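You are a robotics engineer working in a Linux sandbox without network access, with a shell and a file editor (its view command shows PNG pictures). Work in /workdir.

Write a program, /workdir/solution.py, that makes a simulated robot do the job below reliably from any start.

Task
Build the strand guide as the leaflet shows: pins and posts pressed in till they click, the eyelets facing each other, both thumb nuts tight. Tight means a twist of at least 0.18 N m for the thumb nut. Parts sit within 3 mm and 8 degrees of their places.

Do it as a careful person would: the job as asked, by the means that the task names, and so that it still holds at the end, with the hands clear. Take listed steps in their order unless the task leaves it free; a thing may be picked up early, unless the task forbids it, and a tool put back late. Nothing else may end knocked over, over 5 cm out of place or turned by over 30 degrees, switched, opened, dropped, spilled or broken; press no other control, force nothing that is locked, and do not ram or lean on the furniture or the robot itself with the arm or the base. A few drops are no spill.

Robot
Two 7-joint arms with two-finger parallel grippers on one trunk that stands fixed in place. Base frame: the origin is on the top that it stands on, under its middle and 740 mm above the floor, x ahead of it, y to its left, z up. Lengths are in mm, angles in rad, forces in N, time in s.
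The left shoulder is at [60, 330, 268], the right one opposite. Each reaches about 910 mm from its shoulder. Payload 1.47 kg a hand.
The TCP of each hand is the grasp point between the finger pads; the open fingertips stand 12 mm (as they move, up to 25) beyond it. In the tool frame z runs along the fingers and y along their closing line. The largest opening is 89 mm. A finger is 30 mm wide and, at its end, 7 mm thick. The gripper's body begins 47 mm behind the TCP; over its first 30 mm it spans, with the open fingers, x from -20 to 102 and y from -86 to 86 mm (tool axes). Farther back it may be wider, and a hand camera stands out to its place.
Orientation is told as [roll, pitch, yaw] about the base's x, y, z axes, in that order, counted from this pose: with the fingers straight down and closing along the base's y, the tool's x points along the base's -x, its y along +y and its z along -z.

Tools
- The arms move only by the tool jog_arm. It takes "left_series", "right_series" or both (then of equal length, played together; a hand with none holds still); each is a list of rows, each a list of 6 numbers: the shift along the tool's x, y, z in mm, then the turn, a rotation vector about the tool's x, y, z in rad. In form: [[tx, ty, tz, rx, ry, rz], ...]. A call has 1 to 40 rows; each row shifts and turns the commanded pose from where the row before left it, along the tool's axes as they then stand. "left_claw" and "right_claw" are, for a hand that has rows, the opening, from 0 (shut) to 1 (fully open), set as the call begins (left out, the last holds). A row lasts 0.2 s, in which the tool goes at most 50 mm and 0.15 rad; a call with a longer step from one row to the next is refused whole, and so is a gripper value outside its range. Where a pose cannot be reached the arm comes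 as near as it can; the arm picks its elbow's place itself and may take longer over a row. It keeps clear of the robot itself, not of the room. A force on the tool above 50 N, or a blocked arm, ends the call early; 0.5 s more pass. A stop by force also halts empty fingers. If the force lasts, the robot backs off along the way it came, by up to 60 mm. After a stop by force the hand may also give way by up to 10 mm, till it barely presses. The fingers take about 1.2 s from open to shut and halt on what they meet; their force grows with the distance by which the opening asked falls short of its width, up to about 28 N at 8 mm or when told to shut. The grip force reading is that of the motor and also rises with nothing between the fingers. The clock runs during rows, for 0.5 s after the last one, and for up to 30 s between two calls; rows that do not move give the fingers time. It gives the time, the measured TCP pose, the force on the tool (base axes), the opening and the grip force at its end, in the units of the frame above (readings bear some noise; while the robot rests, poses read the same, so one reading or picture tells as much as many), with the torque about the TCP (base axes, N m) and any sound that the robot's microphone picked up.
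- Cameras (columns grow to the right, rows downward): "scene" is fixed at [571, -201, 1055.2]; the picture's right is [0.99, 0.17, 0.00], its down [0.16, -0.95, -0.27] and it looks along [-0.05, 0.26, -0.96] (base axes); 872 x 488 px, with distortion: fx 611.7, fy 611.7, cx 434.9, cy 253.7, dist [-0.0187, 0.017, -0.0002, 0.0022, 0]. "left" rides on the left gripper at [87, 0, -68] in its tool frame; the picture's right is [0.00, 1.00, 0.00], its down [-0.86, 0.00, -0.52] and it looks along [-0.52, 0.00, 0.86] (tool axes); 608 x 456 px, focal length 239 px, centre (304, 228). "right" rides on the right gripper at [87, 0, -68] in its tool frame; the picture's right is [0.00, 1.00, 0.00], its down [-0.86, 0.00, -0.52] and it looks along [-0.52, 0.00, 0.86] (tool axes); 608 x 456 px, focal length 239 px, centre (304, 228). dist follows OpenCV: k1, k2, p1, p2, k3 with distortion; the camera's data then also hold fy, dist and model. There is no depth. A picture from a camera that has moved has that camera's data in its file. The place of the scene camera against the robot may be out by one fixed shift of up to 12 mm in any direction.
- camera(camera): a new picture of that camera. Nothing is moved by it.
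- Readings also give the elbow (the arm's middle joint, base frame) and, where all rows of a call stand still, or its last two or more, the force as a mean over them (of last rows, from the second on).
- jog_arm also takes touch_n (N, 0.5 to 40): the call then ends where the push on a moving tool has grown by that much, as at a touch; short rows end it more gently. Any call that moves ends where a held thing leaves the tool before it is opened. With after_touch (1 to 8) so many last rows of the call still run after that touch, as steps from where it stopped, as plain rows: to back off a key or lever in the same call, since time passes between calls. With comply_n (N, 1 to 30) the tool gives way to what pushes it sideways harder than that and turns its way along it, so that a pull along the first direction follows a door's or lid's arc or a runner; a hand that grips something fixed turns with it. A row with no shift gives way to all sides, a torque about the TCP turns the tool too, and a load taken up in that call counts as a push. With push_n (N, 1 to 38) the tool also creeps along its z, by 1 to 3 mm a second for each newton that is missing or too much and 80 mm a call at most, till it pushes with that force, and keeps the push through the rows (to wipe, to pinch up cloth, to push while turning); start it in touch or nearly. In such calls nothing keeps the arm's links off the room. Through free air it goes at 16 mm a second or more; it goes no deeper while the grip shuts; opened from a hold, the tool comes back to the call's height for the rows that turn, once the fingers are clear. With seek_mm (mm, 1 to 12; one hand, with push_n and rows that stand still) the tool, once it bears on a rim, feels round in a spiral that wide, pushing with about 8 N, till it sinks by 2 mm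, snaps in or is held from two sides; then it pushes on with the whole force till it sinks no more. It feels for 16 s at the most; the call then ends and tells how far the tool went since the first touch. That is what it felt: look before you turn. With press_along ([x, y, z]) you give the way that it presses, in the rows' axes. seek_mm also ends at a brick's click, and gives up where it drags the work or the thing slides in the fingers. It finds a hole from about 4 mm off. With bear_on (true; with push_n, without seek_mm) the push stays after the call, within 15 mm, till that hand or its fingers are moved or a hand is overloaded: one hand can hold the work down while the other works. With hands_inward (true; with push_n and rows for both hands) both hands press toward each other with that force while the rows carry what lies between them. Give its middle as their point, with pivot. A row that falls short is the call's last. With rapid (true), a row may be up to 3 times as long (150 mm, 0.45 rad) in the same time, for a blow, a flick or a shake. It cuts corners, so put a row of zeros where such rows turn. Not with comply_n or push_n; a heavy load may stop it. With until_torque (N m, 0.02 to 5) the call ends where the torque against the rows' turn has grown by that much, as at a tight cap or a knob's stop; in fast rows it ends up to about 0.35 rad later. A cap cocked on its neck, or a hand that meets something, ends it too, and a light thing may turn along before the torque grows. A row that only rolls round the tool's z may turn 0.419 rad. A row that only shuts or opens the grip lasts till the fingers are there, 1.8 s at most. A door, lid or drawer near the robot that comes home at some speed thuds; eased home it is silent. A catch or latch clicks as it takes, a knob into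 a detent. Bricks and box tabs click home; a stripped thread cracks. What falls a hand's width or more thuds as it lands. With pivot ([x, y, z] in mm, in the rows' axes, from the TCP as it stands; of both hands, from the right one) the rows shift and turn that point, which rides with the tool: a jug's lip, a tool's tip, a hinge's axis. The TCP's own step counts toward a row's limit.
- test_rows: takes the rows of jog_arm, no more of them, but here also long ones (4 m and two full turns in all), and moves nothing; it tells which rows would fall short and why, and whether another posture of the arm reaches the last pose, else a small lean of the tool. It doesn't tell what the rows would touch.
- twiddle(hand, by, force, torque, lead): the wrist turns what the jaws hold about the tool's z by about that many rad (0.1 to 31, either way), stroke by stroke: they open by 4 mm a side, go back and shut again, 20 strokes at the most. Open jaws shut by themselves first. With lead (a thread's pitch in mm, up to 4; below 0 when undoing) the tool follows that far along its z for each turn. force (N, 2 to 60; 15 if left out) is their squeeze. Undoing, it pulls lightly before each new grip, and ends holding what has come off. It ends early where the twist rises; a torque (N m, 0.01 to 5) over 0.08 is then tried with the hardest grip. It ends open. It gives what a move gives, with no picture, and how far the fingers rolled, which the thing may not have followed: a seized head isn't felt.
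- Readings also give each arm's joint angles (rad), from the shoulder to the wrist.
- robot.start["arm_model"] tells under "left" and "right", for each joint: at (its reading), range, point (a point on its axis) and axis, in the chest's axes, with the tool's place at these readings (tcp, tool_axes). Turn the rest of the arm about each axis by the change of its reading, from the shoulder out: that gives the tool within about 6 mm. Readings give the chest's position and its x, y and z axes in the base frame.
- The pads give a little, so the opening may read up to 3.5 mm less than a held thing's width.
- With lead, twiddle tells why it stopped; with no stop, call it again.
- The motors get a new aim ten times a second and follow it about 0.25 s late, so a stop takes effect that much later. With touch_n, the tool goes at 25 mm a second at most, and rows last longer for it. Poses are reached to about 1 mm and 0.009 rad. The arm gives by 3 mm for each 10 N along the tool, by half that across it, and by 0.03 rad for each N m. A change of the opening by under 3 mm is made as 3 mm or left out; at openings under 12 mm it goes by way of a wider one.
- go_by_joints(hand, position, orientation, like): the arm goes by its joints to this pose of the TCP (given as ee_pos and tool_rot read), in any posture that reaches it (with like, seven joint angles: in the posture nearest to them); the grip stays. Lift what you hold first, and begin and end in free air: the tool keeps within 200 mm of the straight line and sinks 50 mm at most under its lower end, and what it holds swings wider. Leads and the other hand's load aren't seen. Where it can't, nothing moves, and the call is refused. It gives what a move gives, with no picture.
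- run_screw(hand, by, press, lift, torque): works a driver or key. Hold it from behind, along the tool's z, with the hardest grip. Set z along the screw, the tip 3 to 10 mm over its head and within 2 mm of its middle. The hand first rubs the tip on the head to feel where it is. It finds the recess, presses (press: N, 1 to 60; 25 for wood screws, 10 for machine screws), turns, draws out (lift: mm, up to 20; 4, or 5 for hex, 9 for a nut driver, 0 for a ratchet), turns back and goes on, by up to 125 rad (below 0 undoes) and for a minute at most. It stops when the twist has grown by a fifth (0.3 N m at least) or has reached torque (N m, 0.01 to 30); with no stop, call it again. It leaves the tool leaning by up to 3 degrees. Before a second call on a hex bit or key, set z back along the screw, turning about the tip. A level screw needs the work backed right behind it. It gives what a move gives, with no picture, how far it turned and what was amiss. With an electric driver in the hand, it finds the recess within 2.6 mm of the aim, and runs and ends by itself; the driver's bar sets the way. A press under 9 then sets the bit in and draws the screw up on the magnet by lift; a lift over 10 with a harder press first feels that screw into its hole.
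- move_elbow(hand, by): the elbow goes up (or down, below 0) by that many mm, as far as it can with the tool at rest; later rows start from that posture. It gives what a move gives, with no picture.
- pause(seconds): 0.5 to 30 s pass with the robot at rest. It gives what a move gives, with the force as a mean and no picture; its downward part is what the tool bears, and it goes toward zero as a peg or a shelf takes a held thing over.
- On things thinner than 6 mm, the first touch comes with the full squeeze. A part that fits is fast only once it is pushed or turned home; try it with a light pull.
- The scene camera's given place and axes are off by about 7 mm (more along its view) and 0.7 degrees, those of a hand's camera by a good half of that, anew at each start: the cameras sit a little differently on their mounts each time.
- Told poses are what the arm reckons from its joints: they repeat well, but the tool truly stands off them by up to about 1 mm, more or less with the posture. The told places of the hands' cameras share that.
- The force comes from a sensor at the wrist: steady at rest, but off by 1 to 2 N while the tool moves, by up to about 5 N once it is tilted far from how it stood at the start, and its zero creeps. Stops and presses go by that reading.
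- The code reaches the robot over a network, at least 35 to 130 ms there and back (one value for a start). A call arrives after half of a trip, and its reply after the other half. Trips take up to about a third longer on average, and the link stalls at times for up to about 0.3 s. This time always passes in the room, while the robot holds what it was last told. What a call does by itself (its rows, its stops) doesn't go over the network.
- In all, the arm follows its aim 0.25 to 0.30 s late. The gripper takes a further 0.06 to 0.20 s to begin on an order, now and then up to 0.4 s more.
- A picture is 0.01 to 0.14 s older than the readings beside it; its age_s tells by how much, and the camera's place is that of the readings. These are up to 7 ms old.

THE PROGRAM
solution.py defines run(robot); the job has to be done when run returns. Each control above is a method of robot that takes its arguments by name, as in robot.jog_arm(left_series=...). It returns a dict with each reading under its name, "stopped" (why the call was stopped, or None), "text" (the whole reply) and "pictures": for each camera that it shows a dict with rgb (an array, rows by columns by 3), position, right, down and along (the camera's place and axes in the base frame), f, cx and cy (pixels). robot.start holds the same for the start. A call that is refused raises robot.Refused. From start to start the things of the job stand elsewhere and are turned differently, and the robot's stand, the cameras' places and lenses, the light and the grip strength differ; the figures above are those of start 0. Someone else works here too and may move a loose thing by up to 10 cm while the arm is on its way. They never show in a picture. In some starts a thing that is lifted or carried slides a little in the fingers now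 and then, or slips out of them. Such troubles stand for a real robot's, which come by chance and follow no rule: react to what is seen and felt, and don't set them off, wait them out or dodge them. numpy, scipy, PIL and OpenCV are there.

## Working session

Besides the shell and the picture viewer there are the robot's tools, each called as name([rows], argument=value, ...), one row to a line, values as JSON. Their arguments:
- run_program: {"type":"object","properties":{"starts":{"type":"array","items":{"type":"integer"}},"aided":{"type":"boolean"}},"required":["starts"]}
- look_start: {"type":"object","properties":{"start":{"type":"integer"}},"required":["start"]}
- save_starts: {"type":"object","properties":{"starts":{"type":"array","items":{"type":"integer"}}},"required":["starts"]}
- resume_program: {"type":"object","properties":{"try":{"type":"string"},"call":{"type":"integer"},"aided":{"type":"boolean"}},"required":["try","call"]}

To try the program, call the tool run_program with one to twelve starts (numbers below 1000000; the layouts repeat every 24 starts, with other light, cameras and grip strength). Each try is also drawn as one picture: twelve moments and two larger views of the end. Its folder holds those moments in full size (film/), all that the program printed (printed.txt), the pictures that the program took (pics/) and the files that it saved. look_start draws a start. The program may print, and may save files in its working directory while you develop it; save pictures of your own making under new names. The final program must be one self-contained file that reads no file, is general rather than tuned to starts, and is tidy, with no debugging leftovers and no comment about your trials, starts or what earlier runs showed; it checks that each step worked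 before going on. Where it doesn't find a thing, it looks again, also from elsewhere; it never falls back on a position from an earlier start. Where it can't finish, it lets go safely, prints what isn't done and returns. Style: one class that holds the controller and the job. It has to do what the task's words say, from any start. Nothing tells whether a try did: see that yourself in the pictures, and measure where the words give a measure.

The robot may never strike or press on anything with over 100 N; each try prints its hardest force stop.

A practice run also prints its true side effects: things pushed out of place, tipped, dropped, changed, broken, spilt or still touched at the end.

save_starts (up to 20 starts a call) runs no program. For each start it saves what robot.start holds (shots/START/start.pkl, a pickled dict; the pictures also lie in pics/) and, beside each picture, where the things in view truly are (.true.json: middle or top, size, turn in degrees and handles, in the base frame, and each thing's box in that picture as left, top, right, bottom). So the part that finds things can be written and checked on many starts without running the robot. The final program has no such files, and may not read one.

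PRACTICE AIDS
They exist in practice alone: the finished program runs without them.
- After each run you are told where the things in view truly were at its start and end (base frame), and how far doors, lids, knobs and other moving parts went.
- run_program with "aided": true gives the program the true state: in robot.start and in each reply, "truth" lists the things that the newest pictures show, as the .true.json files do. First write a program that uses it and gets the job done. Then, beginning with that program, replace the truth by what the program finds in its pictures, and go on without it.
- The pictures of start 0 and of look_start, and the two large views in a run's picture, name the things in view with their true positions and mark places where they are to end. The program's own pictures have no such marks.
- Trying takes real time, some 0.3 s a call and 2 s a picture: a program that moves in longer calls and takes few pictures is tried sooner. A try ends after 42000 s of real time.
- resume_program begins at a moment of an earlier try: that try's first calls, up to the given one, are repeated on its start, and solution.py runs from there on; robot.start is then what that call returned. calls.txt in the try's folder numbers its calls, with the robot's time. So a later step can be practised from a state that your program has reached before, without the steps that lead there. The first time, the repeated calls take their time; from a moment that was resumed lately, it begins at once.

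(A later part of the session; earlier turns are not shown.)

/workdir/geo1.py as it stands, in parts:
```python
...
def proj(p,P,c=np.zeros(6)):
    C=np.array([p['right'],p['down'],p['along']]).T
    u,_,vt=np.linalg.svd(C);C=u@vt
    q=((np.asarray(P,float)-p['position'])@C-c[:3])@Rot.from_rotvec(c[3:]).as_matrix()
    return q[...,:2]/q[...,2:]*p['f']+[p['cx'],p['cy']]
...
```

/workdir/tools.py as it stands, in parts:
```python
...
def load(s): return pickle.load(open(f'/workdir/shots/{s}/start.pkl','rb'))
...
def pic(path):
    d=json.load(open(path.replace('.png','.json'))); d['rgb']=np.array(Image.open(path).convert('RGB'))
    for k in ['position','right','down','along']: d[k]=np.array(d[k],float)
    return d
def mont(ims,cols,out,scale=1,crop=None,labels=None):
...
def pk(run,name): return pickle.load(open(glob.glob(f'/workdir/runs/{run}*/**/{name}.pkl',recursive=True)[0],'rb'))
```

```bash
cd /workdir; cat > kin.py <<'EOF'
from tools import *
from scipy.spatial.transform import Rotation as Rot
from scipy.optimize import least_squares
R0=np.diag([-1.,1.,-1.])
def ori(yaw,tilt=0.): return Rot.from_euler('z',yaw).as_matrix()@Rot.from_euler('y',-tilt).as_matrix()@R0
def fk(m,q):
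    R=np.eye(3);t=np.array([0,0,268.]);pts=[];ax=[]
    for p,a,d in zip(np.array(m['point']),np.array(m['axis']),np.array(q)-m['at']):
        pts.append(R@p+t);ax.append(R@a)
        Q=Rot.from_rotvec(a/np.linalg.norm(a)*d).as_matrix(); t=t+R@(p-Q@p);R=R@Q
    return R@m['tcp']+t,R@np.array(m['tool_axes']).T,np.array(pts),np.array(ax)
if __name__=='__main__':
  np.set_printoptions(suppress=True,precision=2,linewidth=150)
  for s in (0,1,8):
   M=load(s)['arm_model']
   for h in ('left','right'):
    p,R,pts,ax=fk(M[h],np.zeros(7))
    print(s,h,p,R.round(2).tolist());
    if s==0: print(np.c_[pts,ax])
  m=M['right']
  print(m['range'])
  for j4 in (0,.2,.4,1,2,2.5,2.8,3,3.159): p,R,pts,ax=fk(m,[0,0,0,j4,0,0,0]);print(j4,np.linalg.norm(pts[4]-pts[0]))
  for s in range(28): d=load(s);print(s,d['left_joint angles'],d['right_joint angles'])
EOF
python3 kin.py
```

```text
0 left [ -40.97  330.11 1150.24] [[-1.0, -0.0, -0.0], [0.0, -1.0, 0.0], [-0.0, 0.0, 1.0]]
[[  60.    330.    268.      0.      0.     -1.  ]
 [  60.    330.    268.      0.      1.      0.  ]
 [  60.05  329.97  561.01   -0.      0.     -1.  ]
 [ 112.53  330.    560.98    0.      1.     -0.  ]
 [  34.99  330.    903.41    0.     -0.     -1.  ]
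 [  34.99  330.    903.41    0.      1.     -0.  ]
 [ -40.98  330.04 1000.44    0.     -0.     -1.  ]]
0 right [ -40.92 -329.99 1150.41] [[-1.0, 0.0, 0.0], [-0.0, -1.0, 0.0], [0.0, 0.0, 1.0]]
[[  60.   -330.    268.      0.      0.      1.  ]
 [  60.   -330.    268.     -0.      1.      0.  ]
 [  59.98 -330.    561.08    0.     -0.      1.  ]
 [ 112.47 -330.05  561.05   -0.      1.      0.  ]
 [  35.02 -330.09  903.55    0.     -0.      1.  ]
 [  35.02 -330.09  903.55   -0.      1.      0.  ]
 [ -40.96 -330.02 1000.61    0.      0.      1.  ]]
1 left [ -40.87  329.94 1150.23] [[-1.0, 0.0, 0.0], [-0.0, -1.0, 0.0], [0.0, 0.0, 1.0]]
1 right [ -41.   -330.08 1150.26] [[-1.0, -0.0, 0.0], [0.0, -1.0, -0.0], [0.0, -0.0, 1.0]]
8 left [ -40.96  329.91 1150.26] [[-1.0, 0.0, 0.0], [-0.0, -1.0, -0.0], [0.0, -0.0, 1.0]]
8 right [ -40.83 -329.98 1150.29] [[-1.0, 0.0, 0.0], [-0.0, -1.0, 0.0], [0.0, 0.0, 1.0]]
[[-3.05433, 3.05433], [-2.02458, 2.05949], [-3.05433, 3.05433], [-0.05236, 3.15905], [-3.05433, 3.05433], [-1.65806, 3.10669], [-3.05433, 3.05433]]
0 636.016748681736
0.2 645.6310176844486
0.4 648.8390308776522
1 620.0264522976893
2 453.5881698219275
2.5 326.0501471482706
2.8 240.21623403890175
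3 180.92228384865857
3.159 133.93640130323368
0 [0.724, -0.553, -0.375, 2.18, -0.194, 1.484, -2.724] [-1.834, -0.447, 1.663, 1.962, 0.485, 1.18, 2.784]
1 [0.745, -0.609, -0.41, 2.253, -0.234, 1.461, -2.714] [-0.667, 0.675, 0.962, 1.414, -0.555, 1.337, -2.824]
2 [0.737, -0.592, -0.408, 2.285, -0.229, 1.414, -2.712] [-0.665, 0.674, 0.962, 1.414, -0.557, 1.34, -2.826]
3 [1.297, -0.866, -0.75, 2.286, -0.548, 1.567, -2.389] [1.824, -0.63, -1.435, 1.744, -0.625, 1.51, -2.677]
4 [1.171, -0.534, -0.923, 2.26, -0.442, 1.257, -2.674] [1.841, -0.796, -1.433, 1.859, -0.792, 1.464, -2.567]
5 [0.873, -0.742, -0.494, 2.22, -0.326, 1.599, -2.655] [-0.632, 0.67, 0.871, 1.485, -0.531, 1.232, -2.833]
6 [0.969, -0.794, -0.398, 2.367, -0.279, 1.529, -2.449] [0.592, 0.618, -0.831, 1.421, 0.461, 1.304, 2.875]
7 [0.716, -0.635, -0.41, 2.316, -0.241, 1.424, -2.726] [1.826, -0.632, -1.567, 1.944, -0.667, 1.274, -2.656]
8 [0.569, -0.113, 0.159, 1.99, 0.019, 1.265, -2.423] [1.328, -0.679, -0.829, 2.306, -0.492, 1.361, -2.405]
9 [1.091, -0.764, -0.604, 2.18, -0.405, 1.623, -2.532] [0.541, -0.091, -0.021, 2.014, -0.002, 1.218, -2.62]
10 [1.438, -0.85, -0.96, 2.199, -0.663, 1.531, -2.428] [1.813, -0.628, -1.456, 1.796, -0.632, 1.456, -2.674]
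11 [0.744, -0.532, -0.393, 2.229, -0.199, 1.414, -2.707] [-0.667, 0.675, 0.963, 1.414, -0.557, 1.335, -2.822]
12 [0.953, -0.782, -0.443, 2.543, -0.314, 1.342, -2.438] [-0.873, -0.485, 0.745, 2.288, 0.34, 1.239, 2.84]
13 [0.7, -0.595, -0.386, 2.29, -0.215, 1.417, -2.733] [1.826, -0.634, -1.567, 1.943, -0.667, 1.274, -2.655]
14 [0.7, -0.62, -0.387, 2.283, -0.222, 1.442, -2.728] [0.654, -0.129, 0.066, 2.016, 0.009, 1.255, -2.426]
15 [1.365, -0.908, -0.796, 2.306, -0.597, 1.566, -2.339] [0.796, -0.26, -0.129, 2.018, -0.033, 1.381, -2.464]
16 [0.88, -0.613, -0.307, 2.234, -0.175, 1.497, -2.501] [-1.833, -0.445, 1.663, 1.962, 0.485, 1.18, 2.784]
17 [1.428, -0.866, -0.845, 2.108, -0.609, 1.674, -2.414] [1.824, -0.632, -1.566, 1.944, -0.665, 1.274, -2.656]
18 [0.867, -0.487, -0.733, 2.258, -0.332, 1.274, -2.845] [1.822, -0.691, -1.449, 1.827, -0.691, 1.449, -2.632]
19 [1.3, -0.949, -0.887, 2.316, -0.684, 1.552, -2.449] [0.766, -0.244, -0.099, 1.957, -0.024, 1.429, -2.463]
20 [0.696, -0.37, -0.463, 2.328, -0.178, 1.154, -2.808] [1.838, -0.789, -1.449, 1.876, -0.791, 1.438, -2.571]
21 [1.114, -0.433, -0.848, 2.183, -0.337, 1.272, -2.726] [1.834, -0.742, -1.424, 1.819, -0.735, 1.484, -2.604]
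22 [1.515, -0.869, -0.866, 2.225, -0.621, 1.571, -2.272] [1.819, -0.625, -1.442, 1.761, -0.623, 1.491, -2.677]
23 [0.634, -0.579, -0.469, 2.281, -0.255, 1.395, -2.864] [-0.684, 0.693, 0.995, 1.41, -0.581, 1.349, -2.81]
24 [1.655, -1.122, -0.988, 2.136, -0.873, 1.756, -2.283] [1.251, -0.73, -0.942, 2.187, -0.572, 1.459, -2.613]
25 [1.154, -0.644, -0.658, 2.171, -0.375, 1.51, -2.515] [1.826, -0.632, -1.566, 1.944, -0.667, 1.274, -2.656]
26 [0.756, -0.668, -0.422, 2.231, -0.258, 1.536, -2.716] [-1.833, -0.447, 1.663, 1.963, 0.485, 1.18, 2.784]
27 [1.114, -0.721, -0.85, 2.246, -0.524, 1.442, -2.66] [1.255, -0.73, -0.942, 2.189, -0.574, 1.459, -2.613]
```

```bash
cd /workdir; cat > kin2.py <<'EOF'
from kin import *
np.set_printoptions(suppress=True,precision=2,linewidth=150)
m=load(0)['arm_model']['right'];lo,hi=np.array(m['range']).T
def ik(p,R,seed):
    def f(q):
        a,b,pts,_=fk(m,q);return np.r_[(a-p),300*Rot.from_matrix(b@R.T).as_rotvec(),(q-seed)*.3]
    s=least_squares(f,seed,bounds=(lo+.05,hi-.05));return s.x,np.linalg.norm(s.fun[:6])
rng=np.random.default_rng(0)
for r in (150,200,250):
  out=[]
  for k in range(60):
    seed=np.array([rng.uniform(-1,3),rng.uniform(-1.5,1),rng.uniform(-2,2),2.7,rng.uniform(-3,3),rng.uniform(-1,1),0])
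    p=np.array([60+r*np.cos(1.2),-330+r*np.sin(1.2),50])
    q,e=ik(p,ori(1.2+np.pi),seed)
    if e<.5:
        pts=fk(m,q)[2]
        out.append(np.r_[q,np.linalg.norm(pts[4]-pts[0]),pts[3]-pts[0]])
  out=np.array(out);out=out[out[:,-1]>180];print(r);print(out[np.argsort(-out[:,-1])][::2])
EOF
python3 kin2.py
```

```text
150
[[   2.5    -0.46   -0.98    2.92    2.44   -0.61   -2.17  204.67  109.3   -27.49  275.55]
 [   2.58   -0.53   -1.02    2.94    2.35   -0.66   -2.05  198.85  130.42  -29.29  266.01]
 [   2.62   -0.58   -1.05    2.95    2.3    -0.69   -1.98  195.36  143.68  -29.88  259.03]
 [  -0.33   -0.74    1.12    2.98   -2.16   -0.82    1.81  185.62 -155.73  103.39  231.72]
 [   2.73   -0.74   -1.12    2.99    2.15   -0.82   -1.8   185.24  185.86  -28.97  230.75]
 [  -0.38    0.79    2.      2.99    2.12   -0.86   -1.76  182.68  197.51  -27.98  221.01]
 [  -0.37    0.82    1.99    3.      2.1    -0.88   -1.74  181.59  202.65  -27.44  216.37]
 [  -0.39   -0.87    1.17    3.01   -2.07   -0.92    1.7   179.39 -175.19  125.32  205.51]
 [  -0.34    0.89    1.96    3.01    2.06   -0.94   -1.69  178.33  218.38  -25.36  200.75]]
200
[[   2.46   -0.07   -1.2     2.67    3.     -0.5    -2.96  276.65   32.27   36.95  293.64]
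 [   2.86   -0.55   -1.34    2.78    2.25   -0.71   -2.04  245.6   151.01    8.85  256.42]
 [   2.63    0.74   -1.79    2.82   -2.08   -0.86    1.85  234.89 -140.92  137.23  223.48]
 [  -0.53   -0.85    1.36    2.83   -2.01   -0.95    1.78  230.44 -156.88  151.92  202.34]
 [   1.86   -0.91   -1.03    3.11   -1.01    0.93    0.63  148.58  105.28 -192.8   200.94]
 [   1.86   -0.91   -1.03    3.11   -1.01    0.93    0.63  148.58  105.29 -192.8   200.93]
 [   1.86   -0.91   -1.03    3.11   -1.01    0.93    0.63  148.58  105.3  -192.81  200.92]
 [   1.86   -0.91   -1.03    3.11   -1.01    0.93    0.63  148.58  105.32 -192.82  200.9 ]
 [   1.86   -0.91   -1.03    3.11   -1.01    0.93    0.63  148.58  105.32 -192.82  200.89]
 [   1.86   -0.91   -1.03    3.11   -1.01    0.93    0.63  148.58  105.33 -192.83  200.88]
 [   1.86   -0.91   -1.03    3.11   -1.01    0.93    0.63  148.58  105.35 -192.85  200.85]
 [   1.86   -0.91   -1.03    3.11   -1.01    0.93    0.63  148.58  105.36 -192.85  200.85]
 [  -1.28    0.91    2.11    3.11   -1.01    0.93    0.63  148.62  105.6  -192.95  200.64]
 [   0.53   -0.91    1.03    3.11    1.01    0.93   -0.63  148.6  -208.55  -70.82  200.31]
 [   0.53   -0.91    1.03    3.11    1.01    0.93   -0.63  148.6  -208.62  -70.82  200.24]
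 [   0.53   -0.91    1.03    3.11    1.01    0.93   -0.63  148.6  -208.63  -70.81  200.23]
 [   0.53   -0.91    1.03    3.11    1.01    0.93   -0.63  148.6  -208.67  -70.81  200.19]
 [   0.53   -0.91    1.03    3.11    1.01    0.93   -0.63  148.6  -208.68  -70.81  200.18]
 [   0.53   -0.91    1.03    3.11    1.01    0.93   -0.63  148.6  -208.69  -70.81  200.17]
 [   0.53   -0.91    1.03    3.11    1.01    0.93   -0.63  148.6  -208.7   -70.81  200.16]
 [   0.53   -0.91    1.03    3.11    1.01    0.93   -0.63  148.6  -208.73  -70.81  200.13]]
250
[[   1.21   -0.38   -0.01    3.02   -0.01    0.5     0.01  176.42  -19.93  -55.12  291.88]
 [   1.23   -0.38   -0.04    3.02   -0.03    0.5     0.02  176.45  -17.19  -56.19  291.85]
 [   1.14   -0.38    0.07    3.01    0.06    0.5    -0.04  176.49  -27.8   -52.07  291.8 ]
 [   1.3    -0.38   -0.13    3.01   -0.1     0.5     0.06  176.65   -9.62  -59.15  291.62]
 [   1.07   -0.38    0.17    3.01    0.13    0.51   -0.09  176.81  -36.67  -48.66  291.41]
 [   1.04   -0.38    0.21    3.01    0.16    0.51   -0.1   176.99  -40.02  -47.38  291.18]
 [   1.36   -0.38   -0.21    3.01   -0.16    0.51    0.11  177.06   -1.77  -62.26  291.12]
 [   1.43   -0.39   -0.29    3.01   -0.23    0.51    0.15  177.64    6.01  -65.36  290.38]
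 [   1.54   -0.4    -0.44    3.01   -0.33    0.53    0.22  179.11   19.88  -70.97  288.44]
 [   0.85   -0.4     0.46    3.01    0.35    0.53   -0.23  179.3   -64.49  -38.22  288.12]
 [   1.59   -0.41   -0.5     3.     -0.38    0.53    0.26  179.93   26.25  -73.59  287.27]
 [   0.77   -0.42    0.55    3.      0.42    0.54   -0.28  180.67  -74.76  -34.47  286.1 ]
 [  -2.42    0.43   -2.53    3.      0.47    0.55   -0.32  181.64  -81.32  -32.12  284.59]
 [   0.69   -0.44    0.65    2.99    0.5     0.56   -0.34  182.42  -86.4   -30.33  283.28]
 [  -2.51    0.46   -2.41    2.99    0.57    0.58   -0.39  184.11  -96.75  -26.71  280.29]
 [   0.61   -0.46    0.75    2.99    0.59    0.58   -0.4   184.52  -99.2   -25.88  279.5 ]
 [   1.81   -0.47   -0.79    2.99   -0.61    0.59    0.41  185.38   60.15  -88.04  277.96]
 [   1.86   -0.49   -0.85    2.98   -0.67    0.61    0.45  186.91   68.64  -91.8   274.76]
 [   0.45   -0.54    0.96    2.97    0.77    0.65   -0.52  190.13 -131.45  -15.19  266.69]
 [   0.42   -0.56    0.99    2.97    0.8     0.67   -0.54  191.31 -138.18  -13.03  263.38]
 [   2.12   -0.7    -1.16    2.94   -0.97    0.79    0.67  198.16  131.34 -120.94  238.24]
 [  -0.07    0.66    1.58    2.62    2.15   -0.82   -2.02  292.33  182.37   40.52  231.8 ]
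 [   0.18   -0.85    1.27    2.92    1.11    0.94   -0.76  203.77 -216.3    11.35  204.26]]
```

```bash
cd /workdir; cat > geo2.py <<'EOF'
from geo1 import *
np.set_printoptions(suppress=True,precision=2,linewidth=150)
c=np.array([-.787,-1.847,-2.479,-.001,-.0015,.0007])
def rect(p,o,yaw,z,W,H,s,c=c):
    X,Y=np.meshgrid(np.arange(-W,W,1/s),np.arange(H,-H,-1/s))
    P=np.stack([X,Y,0*X],-1)@Rot.from_euler('z',yaw).as_matrix().T+[o[0],o[1],z]
    uv=proj(p,P,c).astype(np.float32)
    im=cv2.remap(p['rgb'],uv[...,0],uv[...,1],cv2.INTER_CUBIC)
    for x in range(-W,W,10): im[:6,int((x+W)*s)]=(255,0,0);im[::12,int((x+W)*s)]=(255,0,0)
    for y in range(-H,H,10): im[int((y+H)*s),::12]=(255,0,0)
    return im
if __name__=='__main__':
  V=[pk('005','base%d'%k)[0] for k in (3,5)]+[pic('runs/004_start0/pics/%03d_right.png'%k) for k in (10,15)]
  Rb=Rot.from_euler('z',.636).as_matrix()
  I=[]
  for z in (17.4,57.5):
    for sx in (-75,75):
      o=Rb@[sx,35,0]+[444.3,112.66,0]
      I+=[rect(p,o,.636,z,10,10,10) for p in V]
  mont(I,8,'tmp/a.png')
  V=[pic('runs/004_start0/pics/%03d_left.png'%k) for k in (27,29)]
  mont([rect(p,(685,321),np.radians(49),23,100,50,4,np.zeros(6)) for p in V],2,'tmp/b.png')
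EOF
python3 geo2.py
```

```text
(no output)
```

View /workdir/tmp/a.png

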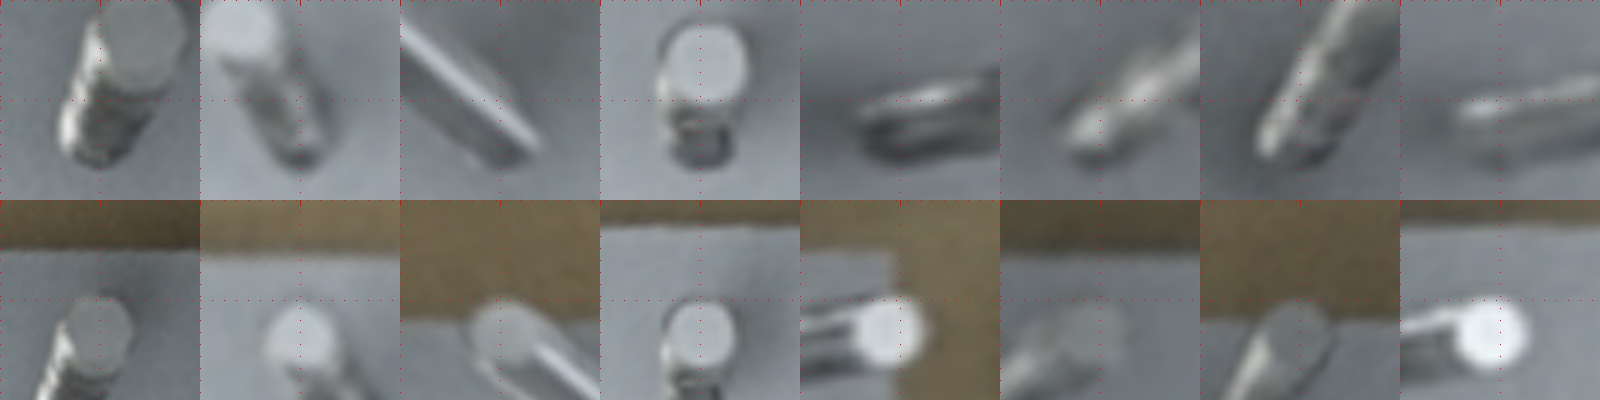

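View /workdir/tmp/b.png

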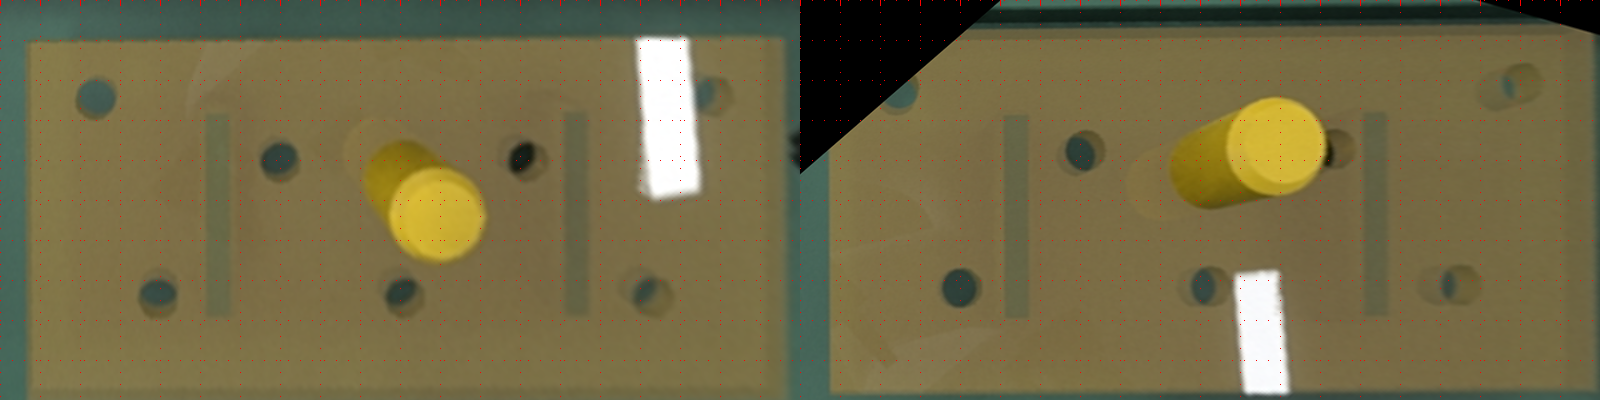

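```bash
cd /workdir; cat > lib0.py <<'EOF'
import numpy as np, pickle, cv2
from scipy.spatial.transform import Rotation as Rot
from scipy.optimize import least_squares
np.set_printoptions(suppress=True,precision=2,linewidth=150)
R0=np.diag([-1.,1.,-1.]); d=np.radians
def ori(yaw,tilt=0.):
    return Rot.from_euler('z',yaw).as_matrix()@Rot.from_euler('y',-tilt).as_matrix()@R0
def fk(m,q):
    R=np.eye(3);t=np.array([0,0,268.])
    for p,a,dd in zip(np.array(m['point']),np.array(m['axis']),np.array(q)-m['at']):
        Q=Rot.from_rotvec(a/np.linalg.norm(a)*dd).as_matrix(); t=t+R@(p-Q@p);R=R@Q
    return R@m['tcp']+t,R@np.array(m['tool_axes']).T
class J:
    def __init__(s,robot,M=None): s.r=robot; s.st=robot.start; s.M=M or robot.start.get('arm_model'); s.n=0
    def pose(s,h): return np.array(s.st[h+'_ee_pos']),Rot.from_euler('xyz',s.st[h+'_tool_rot']).as_matrix()@R0
    def rep(s,h,tag,p=None,R=None):
        r=s.st;q,Q=s.pose(h)
        extra=[l for l in r['text'].split('\n') if not l.startswith(('left','right','chest','time_s'))]
        print(tag,h[0],q,'' if p is None else 'err %s %.3f'%((q-p).round(1),Rot.from_matrix(Q.T@R).magnitude()),'F',r[h+'_ft_force'],'w',r[h+'_gripper_width'],'t',r['time_s'],r['stopped'] or '',extra or '', np.array(r[h+'_joint angles']) if tag in('go','J') else '')
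    def move(s,h,p,R=None,step=40,tag='mv',tail=1,**kw):
        p0,Ra=s.pose(h); p=np.array(p,float); R=Ra if R is None else R
        w=Rot.from_matrix(Ra.T@R).as_rotvec()
        n=int(max(1,np.ceil(np.linalg.norm(p-p0)/step),np.ceil(np.linalg.norm(w)/0.14)))
        rows=[]
        for i in range(n):
            Ri=Ra@Rot.from_rotvec(w*i/n).as_matrix()
            rows.append([*(Ri.T@(p-p0)/n),*(w/n)])
        rows+=[[0]*6]*tail
        s.st=s.r.jog_arm(**{h+'_series':np.array(rows).tolist()},**kw); s.rep(h,tag,p,R)
    def still(s,h,n=2,tag='still',**kw):
        s.st=s.r.jog_arm(**{h+'_series':[[0]*6]*n},**kw); s.rep(h,tag)
    def ik(s,h,p,R,flip=0):
        m=s.M[h];lo,hi=np.array(m['range']).T;sg=m['axis'][0][2]
        v=np.array(p[:2])-m['point'][0][:2];az=np.arctan2(v[1],v[0])
        rel=(np.arctan2(-R[1,0],-R[0,0])-az)%(2*np.pi)
        seed=np.array([az,0.1,0,1.9,0,1.2,np.pi-rel])
        if flip: seed=np.array([az+1.3*flip,-.46,-flip,2.9,2.44*flip,-.6,(2*np.pi-rel-2.1*flip)%(2*np.pi)-np.pi])
        seed[::2]*=sg
        def f(q):
            a,b=fk(m,q);return np.r_[(a-p),300*Rot.from_matrix(b@R.T).as_rotvec(),(q-seed)*.3]
        r=least_squares(f,np.clip(seed,lo+.1,hi-.1),bounds=(lo+.05,hi-.05));print('ik',r.x,np.linalg.norm(r.fun[:6]).round(2));return r.x
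    def go(s,h,p,R,flip=0):
        q=s.ik(h,p,R,flip)
        try: s.st=s.r.go_by_joints(hand=h,position=list(map(float,p)),orientation=Rot.from_matrix(R@R0).as_euler('xyz').tolist(),like=q.tolist())
        except s.r.Refused as e: print('refused',e);return
        s.rep(h,'go',np.array(p),R)
    def grip(s,h,w,n=1):
        s.st=s.r.jog_arm(**{h+'_series':[[0]*6]*n,h+'_claw':w/89.}); s.rep(h,'grip')
    def cam(s,h,name):
        r=s.r.camera(camera=h); p,R=s.pose(h if h!='scene' else 'left')
        pickle.dump((r['pictures'][h],p,R),open(name+'.pkl','wb')); return r['pictures'][h]
def base(x,y,z): return Rot.from_euler('z',.636).as_matrix()@[x,y,0]+[444.3,112.66,z]
HOLES=[(60,-16.5),(30,16.5),(0,-16.5),(-30,16.5),(-60,-16.5)]
EOF
cat > e.py <<'EOF'
def run(robot):
    j=J(robot);h='right'
    j.go('left',[450,480,380],ori(d(100)))
    offs=[0,1,2,3,0]
    pins=[(293.3,-31.2),(255.6,-64),(218,-97),(180.2,-129.8),(142.6,-162.6)]
    for k in range(5):
        R=ori(d(221)); fl=0 if k<2 else 1
        j.go(h,[*pins[k],110],R,fl); j.grip(h,30)
        j.move(h,[*pins[k],80],R); j.move(h,[*pins[k],80],R)
        j.cam(h,'pre%d'%k)
        j.move(h,[*pins[k],47],R,tag='J',touch_n=8)
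        j.grip(h,0); j.cam(h,'got%d'%k)
        j.move(h,[*pins[k],120],R)
        R=ori(.636+np.pi/2)
        j.go(h,base(*HOLES[k],120),R)
        x,y=HOLES[k];y+=offs[k]
        j.move(h,base(x,y,66),R); j.move(h,base(x,y,66),R);j.move(h,base(x,y,66),R)
        j.cam(h,'hov%d'%k)
        j.move(h,base(x,y,44),R,step=2,touch_n=5,tag='touch')
        j.cam(h,'touch%d'%k)
        if k==0:
            for i in range(8): j.move(h,j.pose(h)[0]-[0,0,1.5],tag='push')
        else: j.still(h,3,push_n=36,seek_mm=5)
        j.still(h,6,push_n=36)
        j.cam(h,'in%d'%k)
        j.grip(h,25)
        j.move(h,base(x,y,120),R)
        j.cam(h,'done%d'%k)
EOF
cat lib0.py e.py > solution.py
```

```text
(no output)
```

run_program(starts=[0])

```text
start 0: the program crashed; ended at 80 s after 67 calls; force stops 1, the hardest at 50 N; side effects: sg pin2 is still touched; picture: runs/006_start0/film.png
truly, at the start (base frame, mm): strand guide base middle [444.0, 113.0, 29.0], turned 36.0 degrees; grooved roller middle [266.0, -274.0, 11.0], turned 41.0 degrees; grooved roller middle [327.0, -221.0, 11.0], turned 41.0 degrees; grooved roller middle [387.0, -168.0, 11.0], turned 41.0 degrees; grooved roller middle [247.0, -191.0, 11.0], turned 41.0 degrees; grooved roller middle [307.0, -138.0, 11.0], turned 41.0 degrees; spacer sleeve middle [780.0, 197.0, 15.0], turned 49.0 degrees; spacer sleeve middle [822.0, 245.0, 15.0], turned 49.0 degrees; roller guard middle [685.0, 321.0, 33.0], turned 49.0 degrees; axle pin middle [143.0, -163.0, 25.0], turned 41.0 degrees; axle pin middle [180.0, -130.0, 25.0], turned 41.0 degrees; axle pin middle [218.0, -97.0, 25.0], turned 41.0 degrees; axle pin middle [256.0, -64.0, 25.0], turned 41.0 degrees; axle pin middle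 [293.0, -31.0, 25.0], turned 41.0 degrees; eyelet post middle [729.0, 237.0, 22.0], turned 49.0 degrees; thumb nut middle [731.0, 155.0, 12.0], turned 49.0 degrees
truly, at the end (base frame, mm): strand guide base middle [444.0, 112.0, 29.0], turned 36.0 degrees; grooved roller middle [266.0, -274.0, 11.0], turned 41.0 degrees; grooved roller middle [326.0, -221.0, 11.0], turned 41.0 degrees; grooved roller middle [387.0, -168.0, 11.0], turned 41.0 degrees; grooved roller middle [247.0, -191.0, 11.0], turned 41.0 degrees; grooved roller middle [307.0, -138.0, 11.0], turned 41.0 degrees; spacer sleeve middle [780.0, 197.0, 15.0], turned 49.0 degrees; spacer sleeve middle [822.0, 245.0, 15.0], turned 49.0 degrees; roller guard middle [685.0, 321.0, 33.0], turned 49.0 degrees; axle pin middle [142.0, -163.0, 25.0], turned 41.0 degrees; axle pin middle [180.0, -130.0, 25.0], turned 41.0 degrees; axle pin middle [308.0, -24.0, 79.0], turned 5.0 degrees; axle pin middle [458.0, 143.0, 28.0], turned -53.0 degrees; axle pin middle [502.0, 135.0, 28.0], turned -52.0 degrees; eyelet post middle [729.0, 237.0, 22.0], turned 49.0 degrees; thumb nut middle [731.0, 155.0, 12.0], turned 49.0 degrees
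ops so far: 1, the hardest at 50 N'] 
mv r [457.9 144.5  98.7] err [ -0.1  -0.1 -21.3] 0.008 F [-0.1, 0.1, -0.1] w 24.4 t 63.4  ['stops so far: 1, the hardest at 50 N'] 
ik [ 2.79 -0.59 -1.48  2.42  2.38 -0.94 -2.02] 0.0
go r [217.5 -97.5 109.6] err [-0.5 -0.5 -0.4] 0.005 F [-0.4, 0.1, -0.4] w 24.8 t 68.6  ['stops so far: 1, the hardest at 50 N'] [ 2.78 -0.63 -1.46  2.44  2.34 -0.96 -1.97]
grip r [218.  -97.  110.4]  F [-0.5, -0.1, -0.4] w 29.6 t 69.6  ['stops so far: 1, the hardest at 50 N'] 
mv r [217.9 -97.4  79.2] err [-0.1 -0.4 -0.8] 0.008 F [-0.4, -0.1, 0.0] w 29.6 t 70.7  ['stops so far: 1, the hardest at 50 N'] 
mv r [217.8 -96.5  80.3] err [-0.2  0.5  0.3] 0.005 F [-0.5, 0.4, -0.3] w 29.6 t 71.7  ['stops so far: 1, the hardest at 50 N'] 
J r [218.1 -97.4  46.6] err [ 0.1 -0.4 -0.4] 0.005 F [-0.5, 0.1, 0.0] w 29.6 t 73.9  ['stops so far: 1, the hardest at 50 N'] [ 2.98 -0.63 -1.72  2.49  2.2  -0.8  -1.86]
grip r [218.1 -97.4  46.6]  F [-0.6, 0.0, 0.0] w 8.0 t 75.4  ['stops so far: 1, the hardest at 50 N'] 
mv r [218.1 -97.3 121.1] err [ 0.1 -0.3  1.1] 0.004 F [-0.2, 0.0, -0.7] w 8.0 t 76.7  ['stops so far: 1, the hardest at 50 N'] 
ik [ 0.83  0.48 -0.    1.71 -0.    0.95  1.76] 0.0
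refused it found no way there; nothing moved
mv r [305.4 -24.8 100.1] err [-147.5 -125.8   34.1] 1.043 F [-0.7, -0.2, -0.3] w 8.0 t 78.5  ['stops so far: 1, the hardest at 50 N'] 
mv r [306.6 -24.8 100.4] err [-146.3 -125.8   34.4] 1.034 F [-0.7, -0.3, -0.6] w 8.0 t 79.3  ['stops so far: 1, the hardest at 50 N'] 
mv r [307.5 -23.6 100.6] err [-145.4 -124.6   34.6] 1.025 F [-0.9, 0.0, -0.3] w 8.0 t 80.2  ['stops so far: 1, the hardest at 50 N'] 
Traceback (most recent call last):
  File "solution.py", line 72, in run
    j.move(h,base(x,y,44),R,step=2,touch_n=5,tag='touch')
    ~~~~~~^^^^^^^^^^^^^^^^^^^^^^^^^^^^^^^^^^^^^^^^^^^^^^^
  File "solution.py", line 29, in move
    s.st=s.r.jog_arm(**{h+'_series':np.array(rows).tolist()},**kw); s.rep(h,tag,p,R)
         ~~~~~~~~~~~^^^^^^^^^^^^^^^^^^^^^^^^^^^^^^^^^^^^^^^^^^^^^^
Refused: the rows must be a list of 1 to 40 entries
```

```bash
cd /workdir; head -56 runs/006_start0/printed.txt | sed "s/\['stops so far.*N'\]//" | cut -c1-260
```

```text
ik [-0.37 -0.19  0.    1.81 -0.    1.52 -1.76] 0.0
go l [450.  480.8 379.8] err [ 0.   0.8 -0.2] 0.007 F [0.4, -0.4, 0.2] w 88.8 t 2.0   [-0.34 -0.19 -0.02  1.8   0.    1.53 -1.76]
ik [ 0.91 -0.11 -0.    2.54 -0.    0.71  0.19] 0.0
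go r [292.9 -31.4 110.3] err [-0.4 -0.2  0.3] 0.004 F [-0.6, -0.1, 0.0] w 88.8 t 5.9   [ 0.87 -0.11  0.04  2.54  0.    0.71  0.19]
grip r [292.9 -31.3 109.5]  F [-0.2, -0.2, 0.1] w 30.0 t 7.8   
mv r [294.1 -31.6  80.2] err [ 0.8 -0.4  0.2] 0.002 F [-0.1, 0.1, 0.0] w 30.0 t 8.8   
mv r [292.9 -30.8  80.4] err [-0.4  0.4  0.4] 0.002 F [-0.3, 0.0, 0.0] w 30.0 t 9.8   
J r [293.  -31.3  46.5] err [-0.3 -0.1 -0.5] 0.007 F [-0.6, 0.1, 0.0] w 30.0 t 12.1   [ 0.86  0.07  0.04  2.58 -0.01  0.5   0.2 ]
grip r [293.  -31.3  46.6]  F [-0.5, 0.1, -0.1] w 8.0 t 13.8   
mv r [293.7 -31.  121. ] err [0.4 0.2 1. ] 0.002 F [-0.8, 0.0, -0.1] w 8.0 t 15.1   
ik [ 0.81  0.69 -0.    1.37 -0.    1.08  1.75] 0.0
go r [502.7 135.1 119.4] err [ 0.3  0.1 -0.6] 0.005 F [-0.3, -0.1, -0.7] w 8.0 t 17.7   [ 0.81  0.69 -0.01  1.38  0.01  1.07  1.74]
mv r [502.  135.1  66.5] err [-0.4  0.1  0.5] 0.004 F [-0.4, 0.1, -0.4] w 8.0 t 18.9   
mv r [501.9 135.   66.5] err [-0.5 -0.   0.5] 0.005 F [-0.3, 0.1, -0.3] w 8.0 t 19.9   
mv r [503.  135.2  65.3] err [ 0.6  0.2 -0.7] 0.010 F [-0.8, -0.1, -0.3] w 8.0 t 20.9   
touch r [502.4 135.   55.7] err [ 0.  -0.  11.7] 0.008 F [-0.7, 0.2, 0.3] w 8.0 t 23.3 stopped in row 9 (right hand): the force on the tool changed by as much as was asked; the commanded pose now lies on the row's line, as far along as the tool got ["stopped i
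push r [502.4 135.2  55.8] err [0.  0.2 1.6] 0.005 F [-0.9, 2.4, 1.5] w 8.0 t 24.4   
push r [502.4 135.2  55.8] err [0.  0.  1.5] 0.002 F [-1.4, 1.5, 3.1] w 8.0 t 25.5   
push r [502.4 135.2  55.7] err [0.  0.  1.4] 0.000 F [-2.8, 0.2, 6.4] w 8.0 t 26.5   
push r [502.4 135.4  55.2] err [0.  0.2 1. ] 0.000 F [-3.5, -0.4, 8.4] w 8.0 t 27.5   
push r [502.4 135.4  54.8] err [0.  0.  1.1] 0.002 F [-4.0, -1.0, 9.4] w 8.0 t 28.6   
push r [502.5 135.4  54.2] err [0.1 0.  0.9] 0.000 F [-5.1, -1.8, 11.6] w 8.0 t 29.6   
push r [502.5 135.4  53.8] err [0.  0.  1.1] 0.002 F [-6.0, -2.5, 13.3] w 8.0 t 30.6   
push r [502.6 135.7  53.1] err [0.1 0.3 0.8] 0.000 F [-6.7, -3.3, 15.0] w 8.0 t 31.6   
still r [502.6 135.8  49.1]  F [-17.8, -14.8, 36.4] w 8.0 t 33.5  ['heard: snap'] 
grip r [502.2 134.7  49. ]  F [-0.6, -0.2, -0.2] w 24.4 t 35.6   
mv r [503.2 134.4  98.7] err [  0.8  -0.6 -21.3] 0.007 F [-0.2, -0.2, 0.1] w 24.4 t 36.9   
ik [ 0.94 -0.28 -0.    2.7  -0.    0.72  0.22] 0.0
go r [255.4 -64.  109.8] err [-0.2  0.  -0.2] 0.002 F [-0.5, 0.4, -0.5] w 24.4 t 39.5   [ 0.9  -0.28  0.04  2.7   0.02  0.71  0.21]
grip r [255.5 -63.7 109.9]  F [-0.5, 0.3, -0.1] w 29.6 t 40.5   
mv r [255.6 -64.5  80. ] err [ 0.  -0.5  0. ] 0.008 F [-0.6, -0.1, 0.1] w 29.6 t 41.6   
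mv r [255.4 -63.7  80. ] err [-0.2  0.3  0. ] 0.005 F [-0.5, 0.0, -0.1] w 29.6 t 42.6   
J r [255.8 -64.3  47.1] err [ 0.2 -0.3  0.1] 0.005 F [-0.6, -0.2, -0.5] w 29.6 t 44.8   [ 0.89 -0.08  0.05  2.75  0.01  0.46  0.22]
grip r [255.8 -64.3  47. ]  F [-0.6, -0.3, -0.6] w 8.0 t 46.3   
mv r [255.4 -63.6 120.4] err [-0.2  0.4  0.4] 0.002 F [-0.4, 0.1, -0.4] w 8.0 t 47.6   
ik [ 0.87  0.61 -0.    1.51 -0.    1.02  1.81] 0.0
go r [458.5 143.4 119.2] err [-0.1 -0.4 -0.8] 0.006 F [-0.4, -0.5, -0.4] w 8.0 t 50.2   [ 0.88  0.6  -0.01  1.52  0.    1.01  1.8 ]
mv r [458.1 144.5  66.9] err [ 0.1 -0.1  0.9] 0.004 F [-0.7, 0.0, -0.4] w 8.0 t 51.4   
mv r [458.  144.4  65.5] err [-0.  -0.2 -0.5] 0.009 F [-0.3, 0.2, -0.8] w 8.0 t 52.5   
mv r [458.  145.2  67. ] err [-0.   0.6  1. ] 0.005 F [-0.3, 0.0, -0.8] w 8.0 t 53.5   
touch r [457.9 144.3  59.6] err [-0.1 -0.3 15.6] 0.005 F [-0.4, -0.1, -0.2] w 8.0 t 55.4 stopped in row 6 (right hand): the force on the tool changed by as much as was asked; the commanded pose now lies on the row's line, as far along as the tool got ["stopped
still r [458.3 143.6  49.1]  F [-0.1, -0.2, -0.5] w 8.0 t 58.6 stopped in row 3 (right hand): the force on the tool passed its limit at 50 N (the readings are from after the stop); the commanded pose is now the measured one ['the right tool went since the firs
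still r [458.6 143.8  49.1]  F [-16.0, -19.1, 37.3] w 8.0 t 60.4   
grip r [458.3 143.6  49. ]  F [-0.2, 0.1, -0.5] w 24.4 t 62.1   
mv r [457.9 144.5  98.7] err [ -0.1  -0.1 -21.3] 0.008 F [-0.1, 0.1, -0.1] w 24.4 t 63.4   
ik [ 2.79 -0.59 -1.48  2.42  2.38 -0.94 -2.02] 0.0
go r [217.5 -97.5 109.6] err [-0.5 -0.5 -0.4] 0.005 F [-0.4, 0.1, -0.4] w 24.8 t 68.6   [ 2.78 -0.63 -1.46  2.44  2.34 -0.96 -1.97]
grip r [218.  -97.  110.4]  F [-0.5, -0.1, -0.4] w 29.6 t 69.6   
mv r [217.9 -97.4  79.2] err [-0.1 -0.4 -0.8] 0.008 F [-0.4, -0.1, 0.0] w 29.6 t 70.7   
mv r [217.8 -96.5  80.3] err [-0.2  0.5  0.3] 0.005 F [-0.5, 0.4, -0.3] w 29.6 t 71.7   
J r [218.1 -97.4  46.6] err [ 0.1 -0.4 -0.4] 0.005 F [-0.5, 0.1, 0.0] w 29.6 t 73.9   [ 2.98 -0.63 -1.72  2.49  2.2  -0.8  -1.86]
grip r [218.1 -97.4  46.6]  F [-0.6, 0.0, 0.0] w 8.0 t 75.4   
mv r [218.1 -97.3 121.1] err [ 0.1 -0.3  1.1] 0.004 F [-0.2, 0.0, -0.7] w 8.0 t 76.7   
ik [ 0.83  0.48 -0.    1.71 -0.    0.95  1.76] 0.0
refused it found no way there; nothing moved
mv r [305.4 -24.8 100.1] err [-147.5 -125.8   34.1] 1.043 F [-0.7, -0.2, -0.3] w 8.0 t 78.5   
```

```bash
cd /workdir; sed -n 23,23p runs/006_start0/printed.txt | cut -c1-100; grep -n "went since" runs/006_start0/printed.txt | cut -c200-700
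cat >> lib0.py <<'EOF'
def rel(j,h,v,n=1,tag='rel',**kw):
    R=j.pose(h)[1]
    j.st=j.r.jog_arm(**{h+'_series':[[*(R.T@np.array(v,float)/n),0,0,0]]*n+[[0]*6]},**kw); j.rep(h,tag)
EOF
cat > e.py <<'EOF'
def run(robot):
    j=J(robot);h='right'
    j.go('left',[450,600,380],ori(d(100)))
    R=ori(.636+np.pi/2)
    j.go(h,base(0,-30,150),R); j.grip(h,0)
    j.move(h,base(0,-30,110),R)
    for k in range(6): rel(j,h,[0,0,-3])
    for k in range(3): rel(j,h,[.5,0,-3])
    for k in range(3): rel(j,h,[0,.5,-3])
    for k in range(4): rel(j,h,[-.3,0,0])
    j.st=robot.pause(seconds=2);j.rep(h,'pause')
    for k in range(4): rel(j,h,[0,-.3,0])
    j.move(h,base(0,-35,52),R)
    rel(j,h,[0,0,-15],10,touch_n=3)
    log=[]
    for v in [[0,0,-2]]*5+[[-2,0,0]]*2+[[0,-2,0]]*2+[[0,0,-2]]*3+[[-1,-1,-2]]*2:
        rel(j,h,v,tag='J'); log.append((v,j.st))
    pickle.dump(log,open('stiff.pkl','wb'))
    rel(j,h,[6,6,30],2)
    rel(j,h,[0,0,-15],10,touch_n=3)
    j.still(h,8,push_n=20); print(j.st['text'])
    j.st=robot.pause(seconds=1);j.rep(h,'pause')
    j.still(h,2)
    rel(j,h,[0,0,20],2)
    rel(j,h,[0,0,20],2)
EOF
cat lib0.py e.py > solution.py
```

```text
push r [502.5 135.4  53.8] err [0.  0.  1.1] 0.002 F [-6.0, -2.5, 13.3] w 8.0 t 30.6   
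ose is now the measured one ['the right tool went since the first touch: [-0.5, -0.8, -10.1]', 'heard: snap', 'stops so far: 1, the hardest at 50 N', 'stopped in row 3 (right hand): the force on the tool passed its limit at 50 N (the readings are from after the stop); the commanded pose is now the measured one'] 
```

run_program(starts=[0])

```text
start 0: the program ran to its end; ended at 62 s after 48 calls; force stops 0; side effects: none; picture: runs/007_start0/film.png
truly, at the start (base frame, mm): strand guide base middle [444.0, 113.0, 29.0], turned 36.0 degrees; grooved roller middle [266.0, -274.0, 11.0], turned 41.0 degrees; grooved roller middle [327.0, -221.0, 11.0], turned 41.0 degrees; grooved roller middle [387.0, -168.0, 11.0], turned 41.0 degrees; grooved roller middle [247.0, -191.0, 11.0], turned 41.0 degrees; grooved roller middle [307.0, -138.0, 11.0], turned 41.0 degrees; spacer sleeve middle [780.0, 197.0, 15.0], turned 49.0 degrees; spacer sleeve middle [822.0, 245.0, 15.0], turned 49.0 degrees; roller guard middle [685.0, 321.0, 33.0], turned 49.0 degrees; axle pin middle [143.0, -163.0, 25.0], turned 41.0 degrees; axle pin middle [180.0, -130.0, 25.0], turned 41.0 degrees; axle pin middle [218.0, -97.0, 25.0], turned 41.0 degrees; axle pin middle [256.0, -64.0, 25.0], turned 41.0 degrees; axle pin middle [293.0, -31.0, 25.0], turned 41.0 degrees; eyelet post middle [729.0, 237.0, 22.0], turned 49.0 degrees; thumb nut middle [731.0, 155.0, 12.0], turned 49.0 degrees
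truly, at the end (base frame, mm): strand guide base middle [444.0, 113.0, 29.0], turned 36.0 degrees; grooved roller middle [266.0, -274.0, 11.0], turned 41.0 degrees; grooved roller middle [327.0, -221.0, 11.0], turned 41.0 degrees; grooved roller middle [387.0, -168.0, 11.0], turned 41.0 degrees; grooved roller middle [247.0, -191.0, 11.0], turned 41.0 degrees; grooved roller middle [307.0, -138.0, 11.0], turned 41.0 degrees; spacer sleeve middle [780.0, 197.0, 15.0], turned 49.0 degrees; spacer sleeve middle [822.0, 245.0, 15.0], turned 49.0 degrees; roller guard middle [685.0, 321.0, 33.0], turned 49.0 degrees; axle pin middle [218.0, -97.0, 25.0], turned 41.0 degrees; axle pin middle [256.0, -64.0, 25.0], turned 41.0 degrees; axle pin middle [293.0, -31.0, 25.0], turned 41.0 degrees; eyelet post middle [729.0, 237.0, 22.0], turned 49.0 degrees; thumb nut middle [731.0, 155.0, 12.0], turned 49.0 degrees; eyelet post middle [774.0, 290.0, 22.0], turned 49.0 degrees; thumb nut middle [855.0, 299.0, 12.0], turned 49.0 degrees
.79  0.6   0.01  1.77 -0.01  0.76  1.74]
J r [465.6  84.9  42.6]  F [0.2, -3.3, 14.6] w 0.0 t 43.4   [ 0.79  0.59  0.01  1.78 -0.01  0.75  1.74]
J r [465.5  84.8  42.6]  F [0.6, -0.2, 13.3] w 0.0 t 44.4   [ 0.79  0.59  0.01  1.78 -0.01  0.75  1.74]
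J r [465.3  84.7  42.6]  F [3.2, 3.7, 10.5] w 0.0 t 45.4   [ 0.79  0.59  0.01  1.79 -0.01  0.74  1.74]
J r [465.3  84.7  42.6]  F [0.3, 1.2, 15.0] w 0.0 t 46.5   [ 0.79  0.59  0.01  1.79 -0.01  0.74  1.74]
J r [465.3  84.7  42.6]  F [0.2, 0.9, 17.8] w 0.0 t 47.5   [ 0.79  0.59  0.01  1.79 -0.01  0.74  1.74]
J r [465.3  84.7  42.6]  F [-2.2, -1.9, 21.6] w 0.0 t 48.5   [ 0.79  0.59  0.01  1.79 -0.01  0.74  1.74]
J r [465.2  84.6  42.6]  F [-1.3, -1.9, 24.4] w 0.0 t 49.6   [ 0.79  0.59  0.01  1.79 -0.01  0.74  1.74]
J r [465.   84.4  42.6]  F [-1.3, -0.7, 27.1] w 0.0 t 50.6   [ 0.79  0.59  0.01  1.8  -0.01  0.73  1.74]
rel r [465.4  84.6  52.1]  F [-0.6, 0.3, 0.2] w 0.0 t 51.8   
rel r [465.8  85.   42.5]  F [-0.8, 0.4, 0.1] w 0.0 t 54.3 stopped in row 10 (right hand): the force on the tool changed by as much as was asked; the commanded pose now lies on the row's line, as far along as the tool got ["stopped in row 10 (right hand): the force on the tool changed by as much as was asked; the commanded pose now lies on the row's line, as far along as the tool got"] 
still r [466.5  85.8  42.4]  F [-7.5, -5.5, 20.3] w 0.0 t 56.5   
time_s: 56.5
left_ee_pos: [450.5, 600.5, 380.5]
left_tool_rot: [-0.002, 0.002, 1.745]
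left_ft_force: [-0.2, 0.1, 0.3]
left_mean force: [-0.03, 0.09, 0.22]
left_torque: [-0.01, -0.04, 0.01]
left_gripper_width: 88.8
left_finger_force: 0.1
left_joint angles: [-0.48, 0.005, -0.127, 1.599, 0.002, 1.538, -2.004]
left_elbow: [103.9, 360.8, 561.0]
right_ee_pos: [466.5, 85.8, 42.4]
right_tool_rot: [-0.003, 0.0, 2.206]
right_ft_force: [-7.5, -5.5, 20.3]
right_mean force: [-6.5, -5.35, 17.41]
right_torque: [-0.49, -0.01, -0.09]
right_gripper_width: 0.0
right_finger_force: 23.1
right_joint angles: [0.792, 0.604, 0.005, 1.763, -0.003, 0.771, 1.735]
right_elbow: [207.1, -181.1, 479.0]
right joints allow a turn about the tool's z of: [1.92, -5.411]
chest position: [-0.1, 0.2, 268.0]
chest axes: [[1.0, 0.0, 0.0003], [0.0, 1.0, 0.0], [-0.0003, 0.0, 1.0]]
pause r [466.7  86.   42.4]  F [-6.4, -4.8, 19.2] w 0.0 t 58.1   
still r [466.8  86.1  42.4]  F [-6.2, -4.5, 19.0] w 0.0 t 59.2   
rel r [465.5  84.5  50.7]  F [-0.6, 0.0, -0.2] w 0.0 t 60.4   
rel r [466.1  84.7  70.5]  F [-0.7, -0.1, -0.3] w 0.0 t 61.6
```

```bash
cd /workdir; sed -n 5,34p runs/007_start0/printed.txt | cut -c1-100
```

```text
grip r [462.6  88.6 149.9]  F [-0.4, -0.1, -0.1] w 0.0 t 8.5   
mv r [461.9  88.  110. ] err [-0.2 -0.5  0. ] 0.002 F [-0.6, 0.1, 0.0] w 0.0 t 9.5   
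rel r [462.1  88.1 107.6]  F [-0.5, 0.0, 0.3] w 0.0 t 10.5   
rel r [461.9  88.3 104.6]  F [-0.9, 0.1, -0.1] w 0.0 t 11.6   
rel r [462.1  88.2 100.9]  F [-0.3, 0.3, -0.1] w 0.0 t 12.6   
rel r [462.   88.1  97.9]  F [-0.4, -0.2, -0.3] w 0.0 t 13.6   
rel r [462.   88.4  94.8]  F [-0.4, -0.1, 0.0] w 0.0 t 14.7   
rel r [462.3  88.3  91.8]  F [-0.2, 0.0, 0.1] w 0.0 t 15.7   
rel r [462.4  88.2  88.8]  F [-0.7, 0.3, 0.1] w 0.0 t 16.7   
rel r [462.5  88.4  85.6]  F [-0.1, 0.2, -0.1] w 0.0 t 17.7   
rel r [463.3  88.4  83. ]  F [0.0, 0.4, -0.1] w 0.0 t 18.8   
rel r [463.1  89.7  80.1]  F [-0.2, 0.0, 0.2] w 0.0 t 19.8   
rel r [463.1  89.5  76.8]  F [-0.1, 0.0, -0.1] w 0.0 t 20.8   
rel r [463.3  89.5  73.6]  F [-0.4, -0.2, -0.2] w 0.0 t 21.9   
rel r [463.3  89.5  73.8]  F [-0.6, -0.1, -0.1] w 0.0 t 22.9   
rel r [463.3  89.5  73.8]  F [-0.6, -0.1, -0.2] w 0.0 t 23.9   
rel r [462.   90.4  73.8]  F [-0.4, -0.1, -0.2] w 0.0 t 24.9   
rel r [462.   90.3  73.7]  F [-0.5, -0.1, -0.2] w 0.0 t 26.0   
pause r [462.   90.3  73.7]  F [-0.5, -0.1, -0.2] w 0.0 t 28.5   
rel r [462.   90.3  73.7]  F [-0.4, -0.1, -0.2] w 0.0 t 29.6   
rel r [462.3  89.3  73.8]  F [-0.4, -0.1, 0.1] w 0.0 t 30.6   
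rel r [462.3  89.4  73.7]  F [-0.5, 0.0, 0.2] w 0.0 t 31.6   
rel r [462.3  89.4  73.7]  F [-0.5, 0.0, 0.1] w 0.0 t 32.7   
mv r [465.1  83.8  52.6] err [ 0.  -0.7  0.6] 0.002 F [-0.3, 0.1, 0.0] w 0.0 t 33.7   
rel r [465.   84.2  42.4]  F [-0.7, -0.2, 0.9] w 0.0 t 36.1 stopped in row 9 (right hand): the force
J r [465.1  84.2  42.4]  F [-1.7, -1.1, 4.0] w 0.0 t 37.2   [ 0.79  0.6   0.01  1.77 -0.01  0.77  1.
J r [465.2  84.4  42.4]  F [-3.5, -2.9, 7.8] w 0.0 t 38.2   [ 0.79  0.6   0.01  1.77 -0.01  0.77  1.
J r [465.5  84.6  42.4]  F [-4.8, -3.8, 10.6] w 0.0 t 39.2   [ 0.79  0.6   0.01  1.77 -0.01  0.77  1
J r [465.4  84.7  42.5]  F [-5.1, -5.0, 14.2] w 0.0 t 40.3   [ 0.79  0.6   0.01  1.77 -0.01  0.77  1
J r [465.6  84.9  42.5]  F [-6.0, -6.0, 17.0] w 0.0 t 41.3   [ 0.79  0.6   0.01  1.77 -0.01  0.77  1
```

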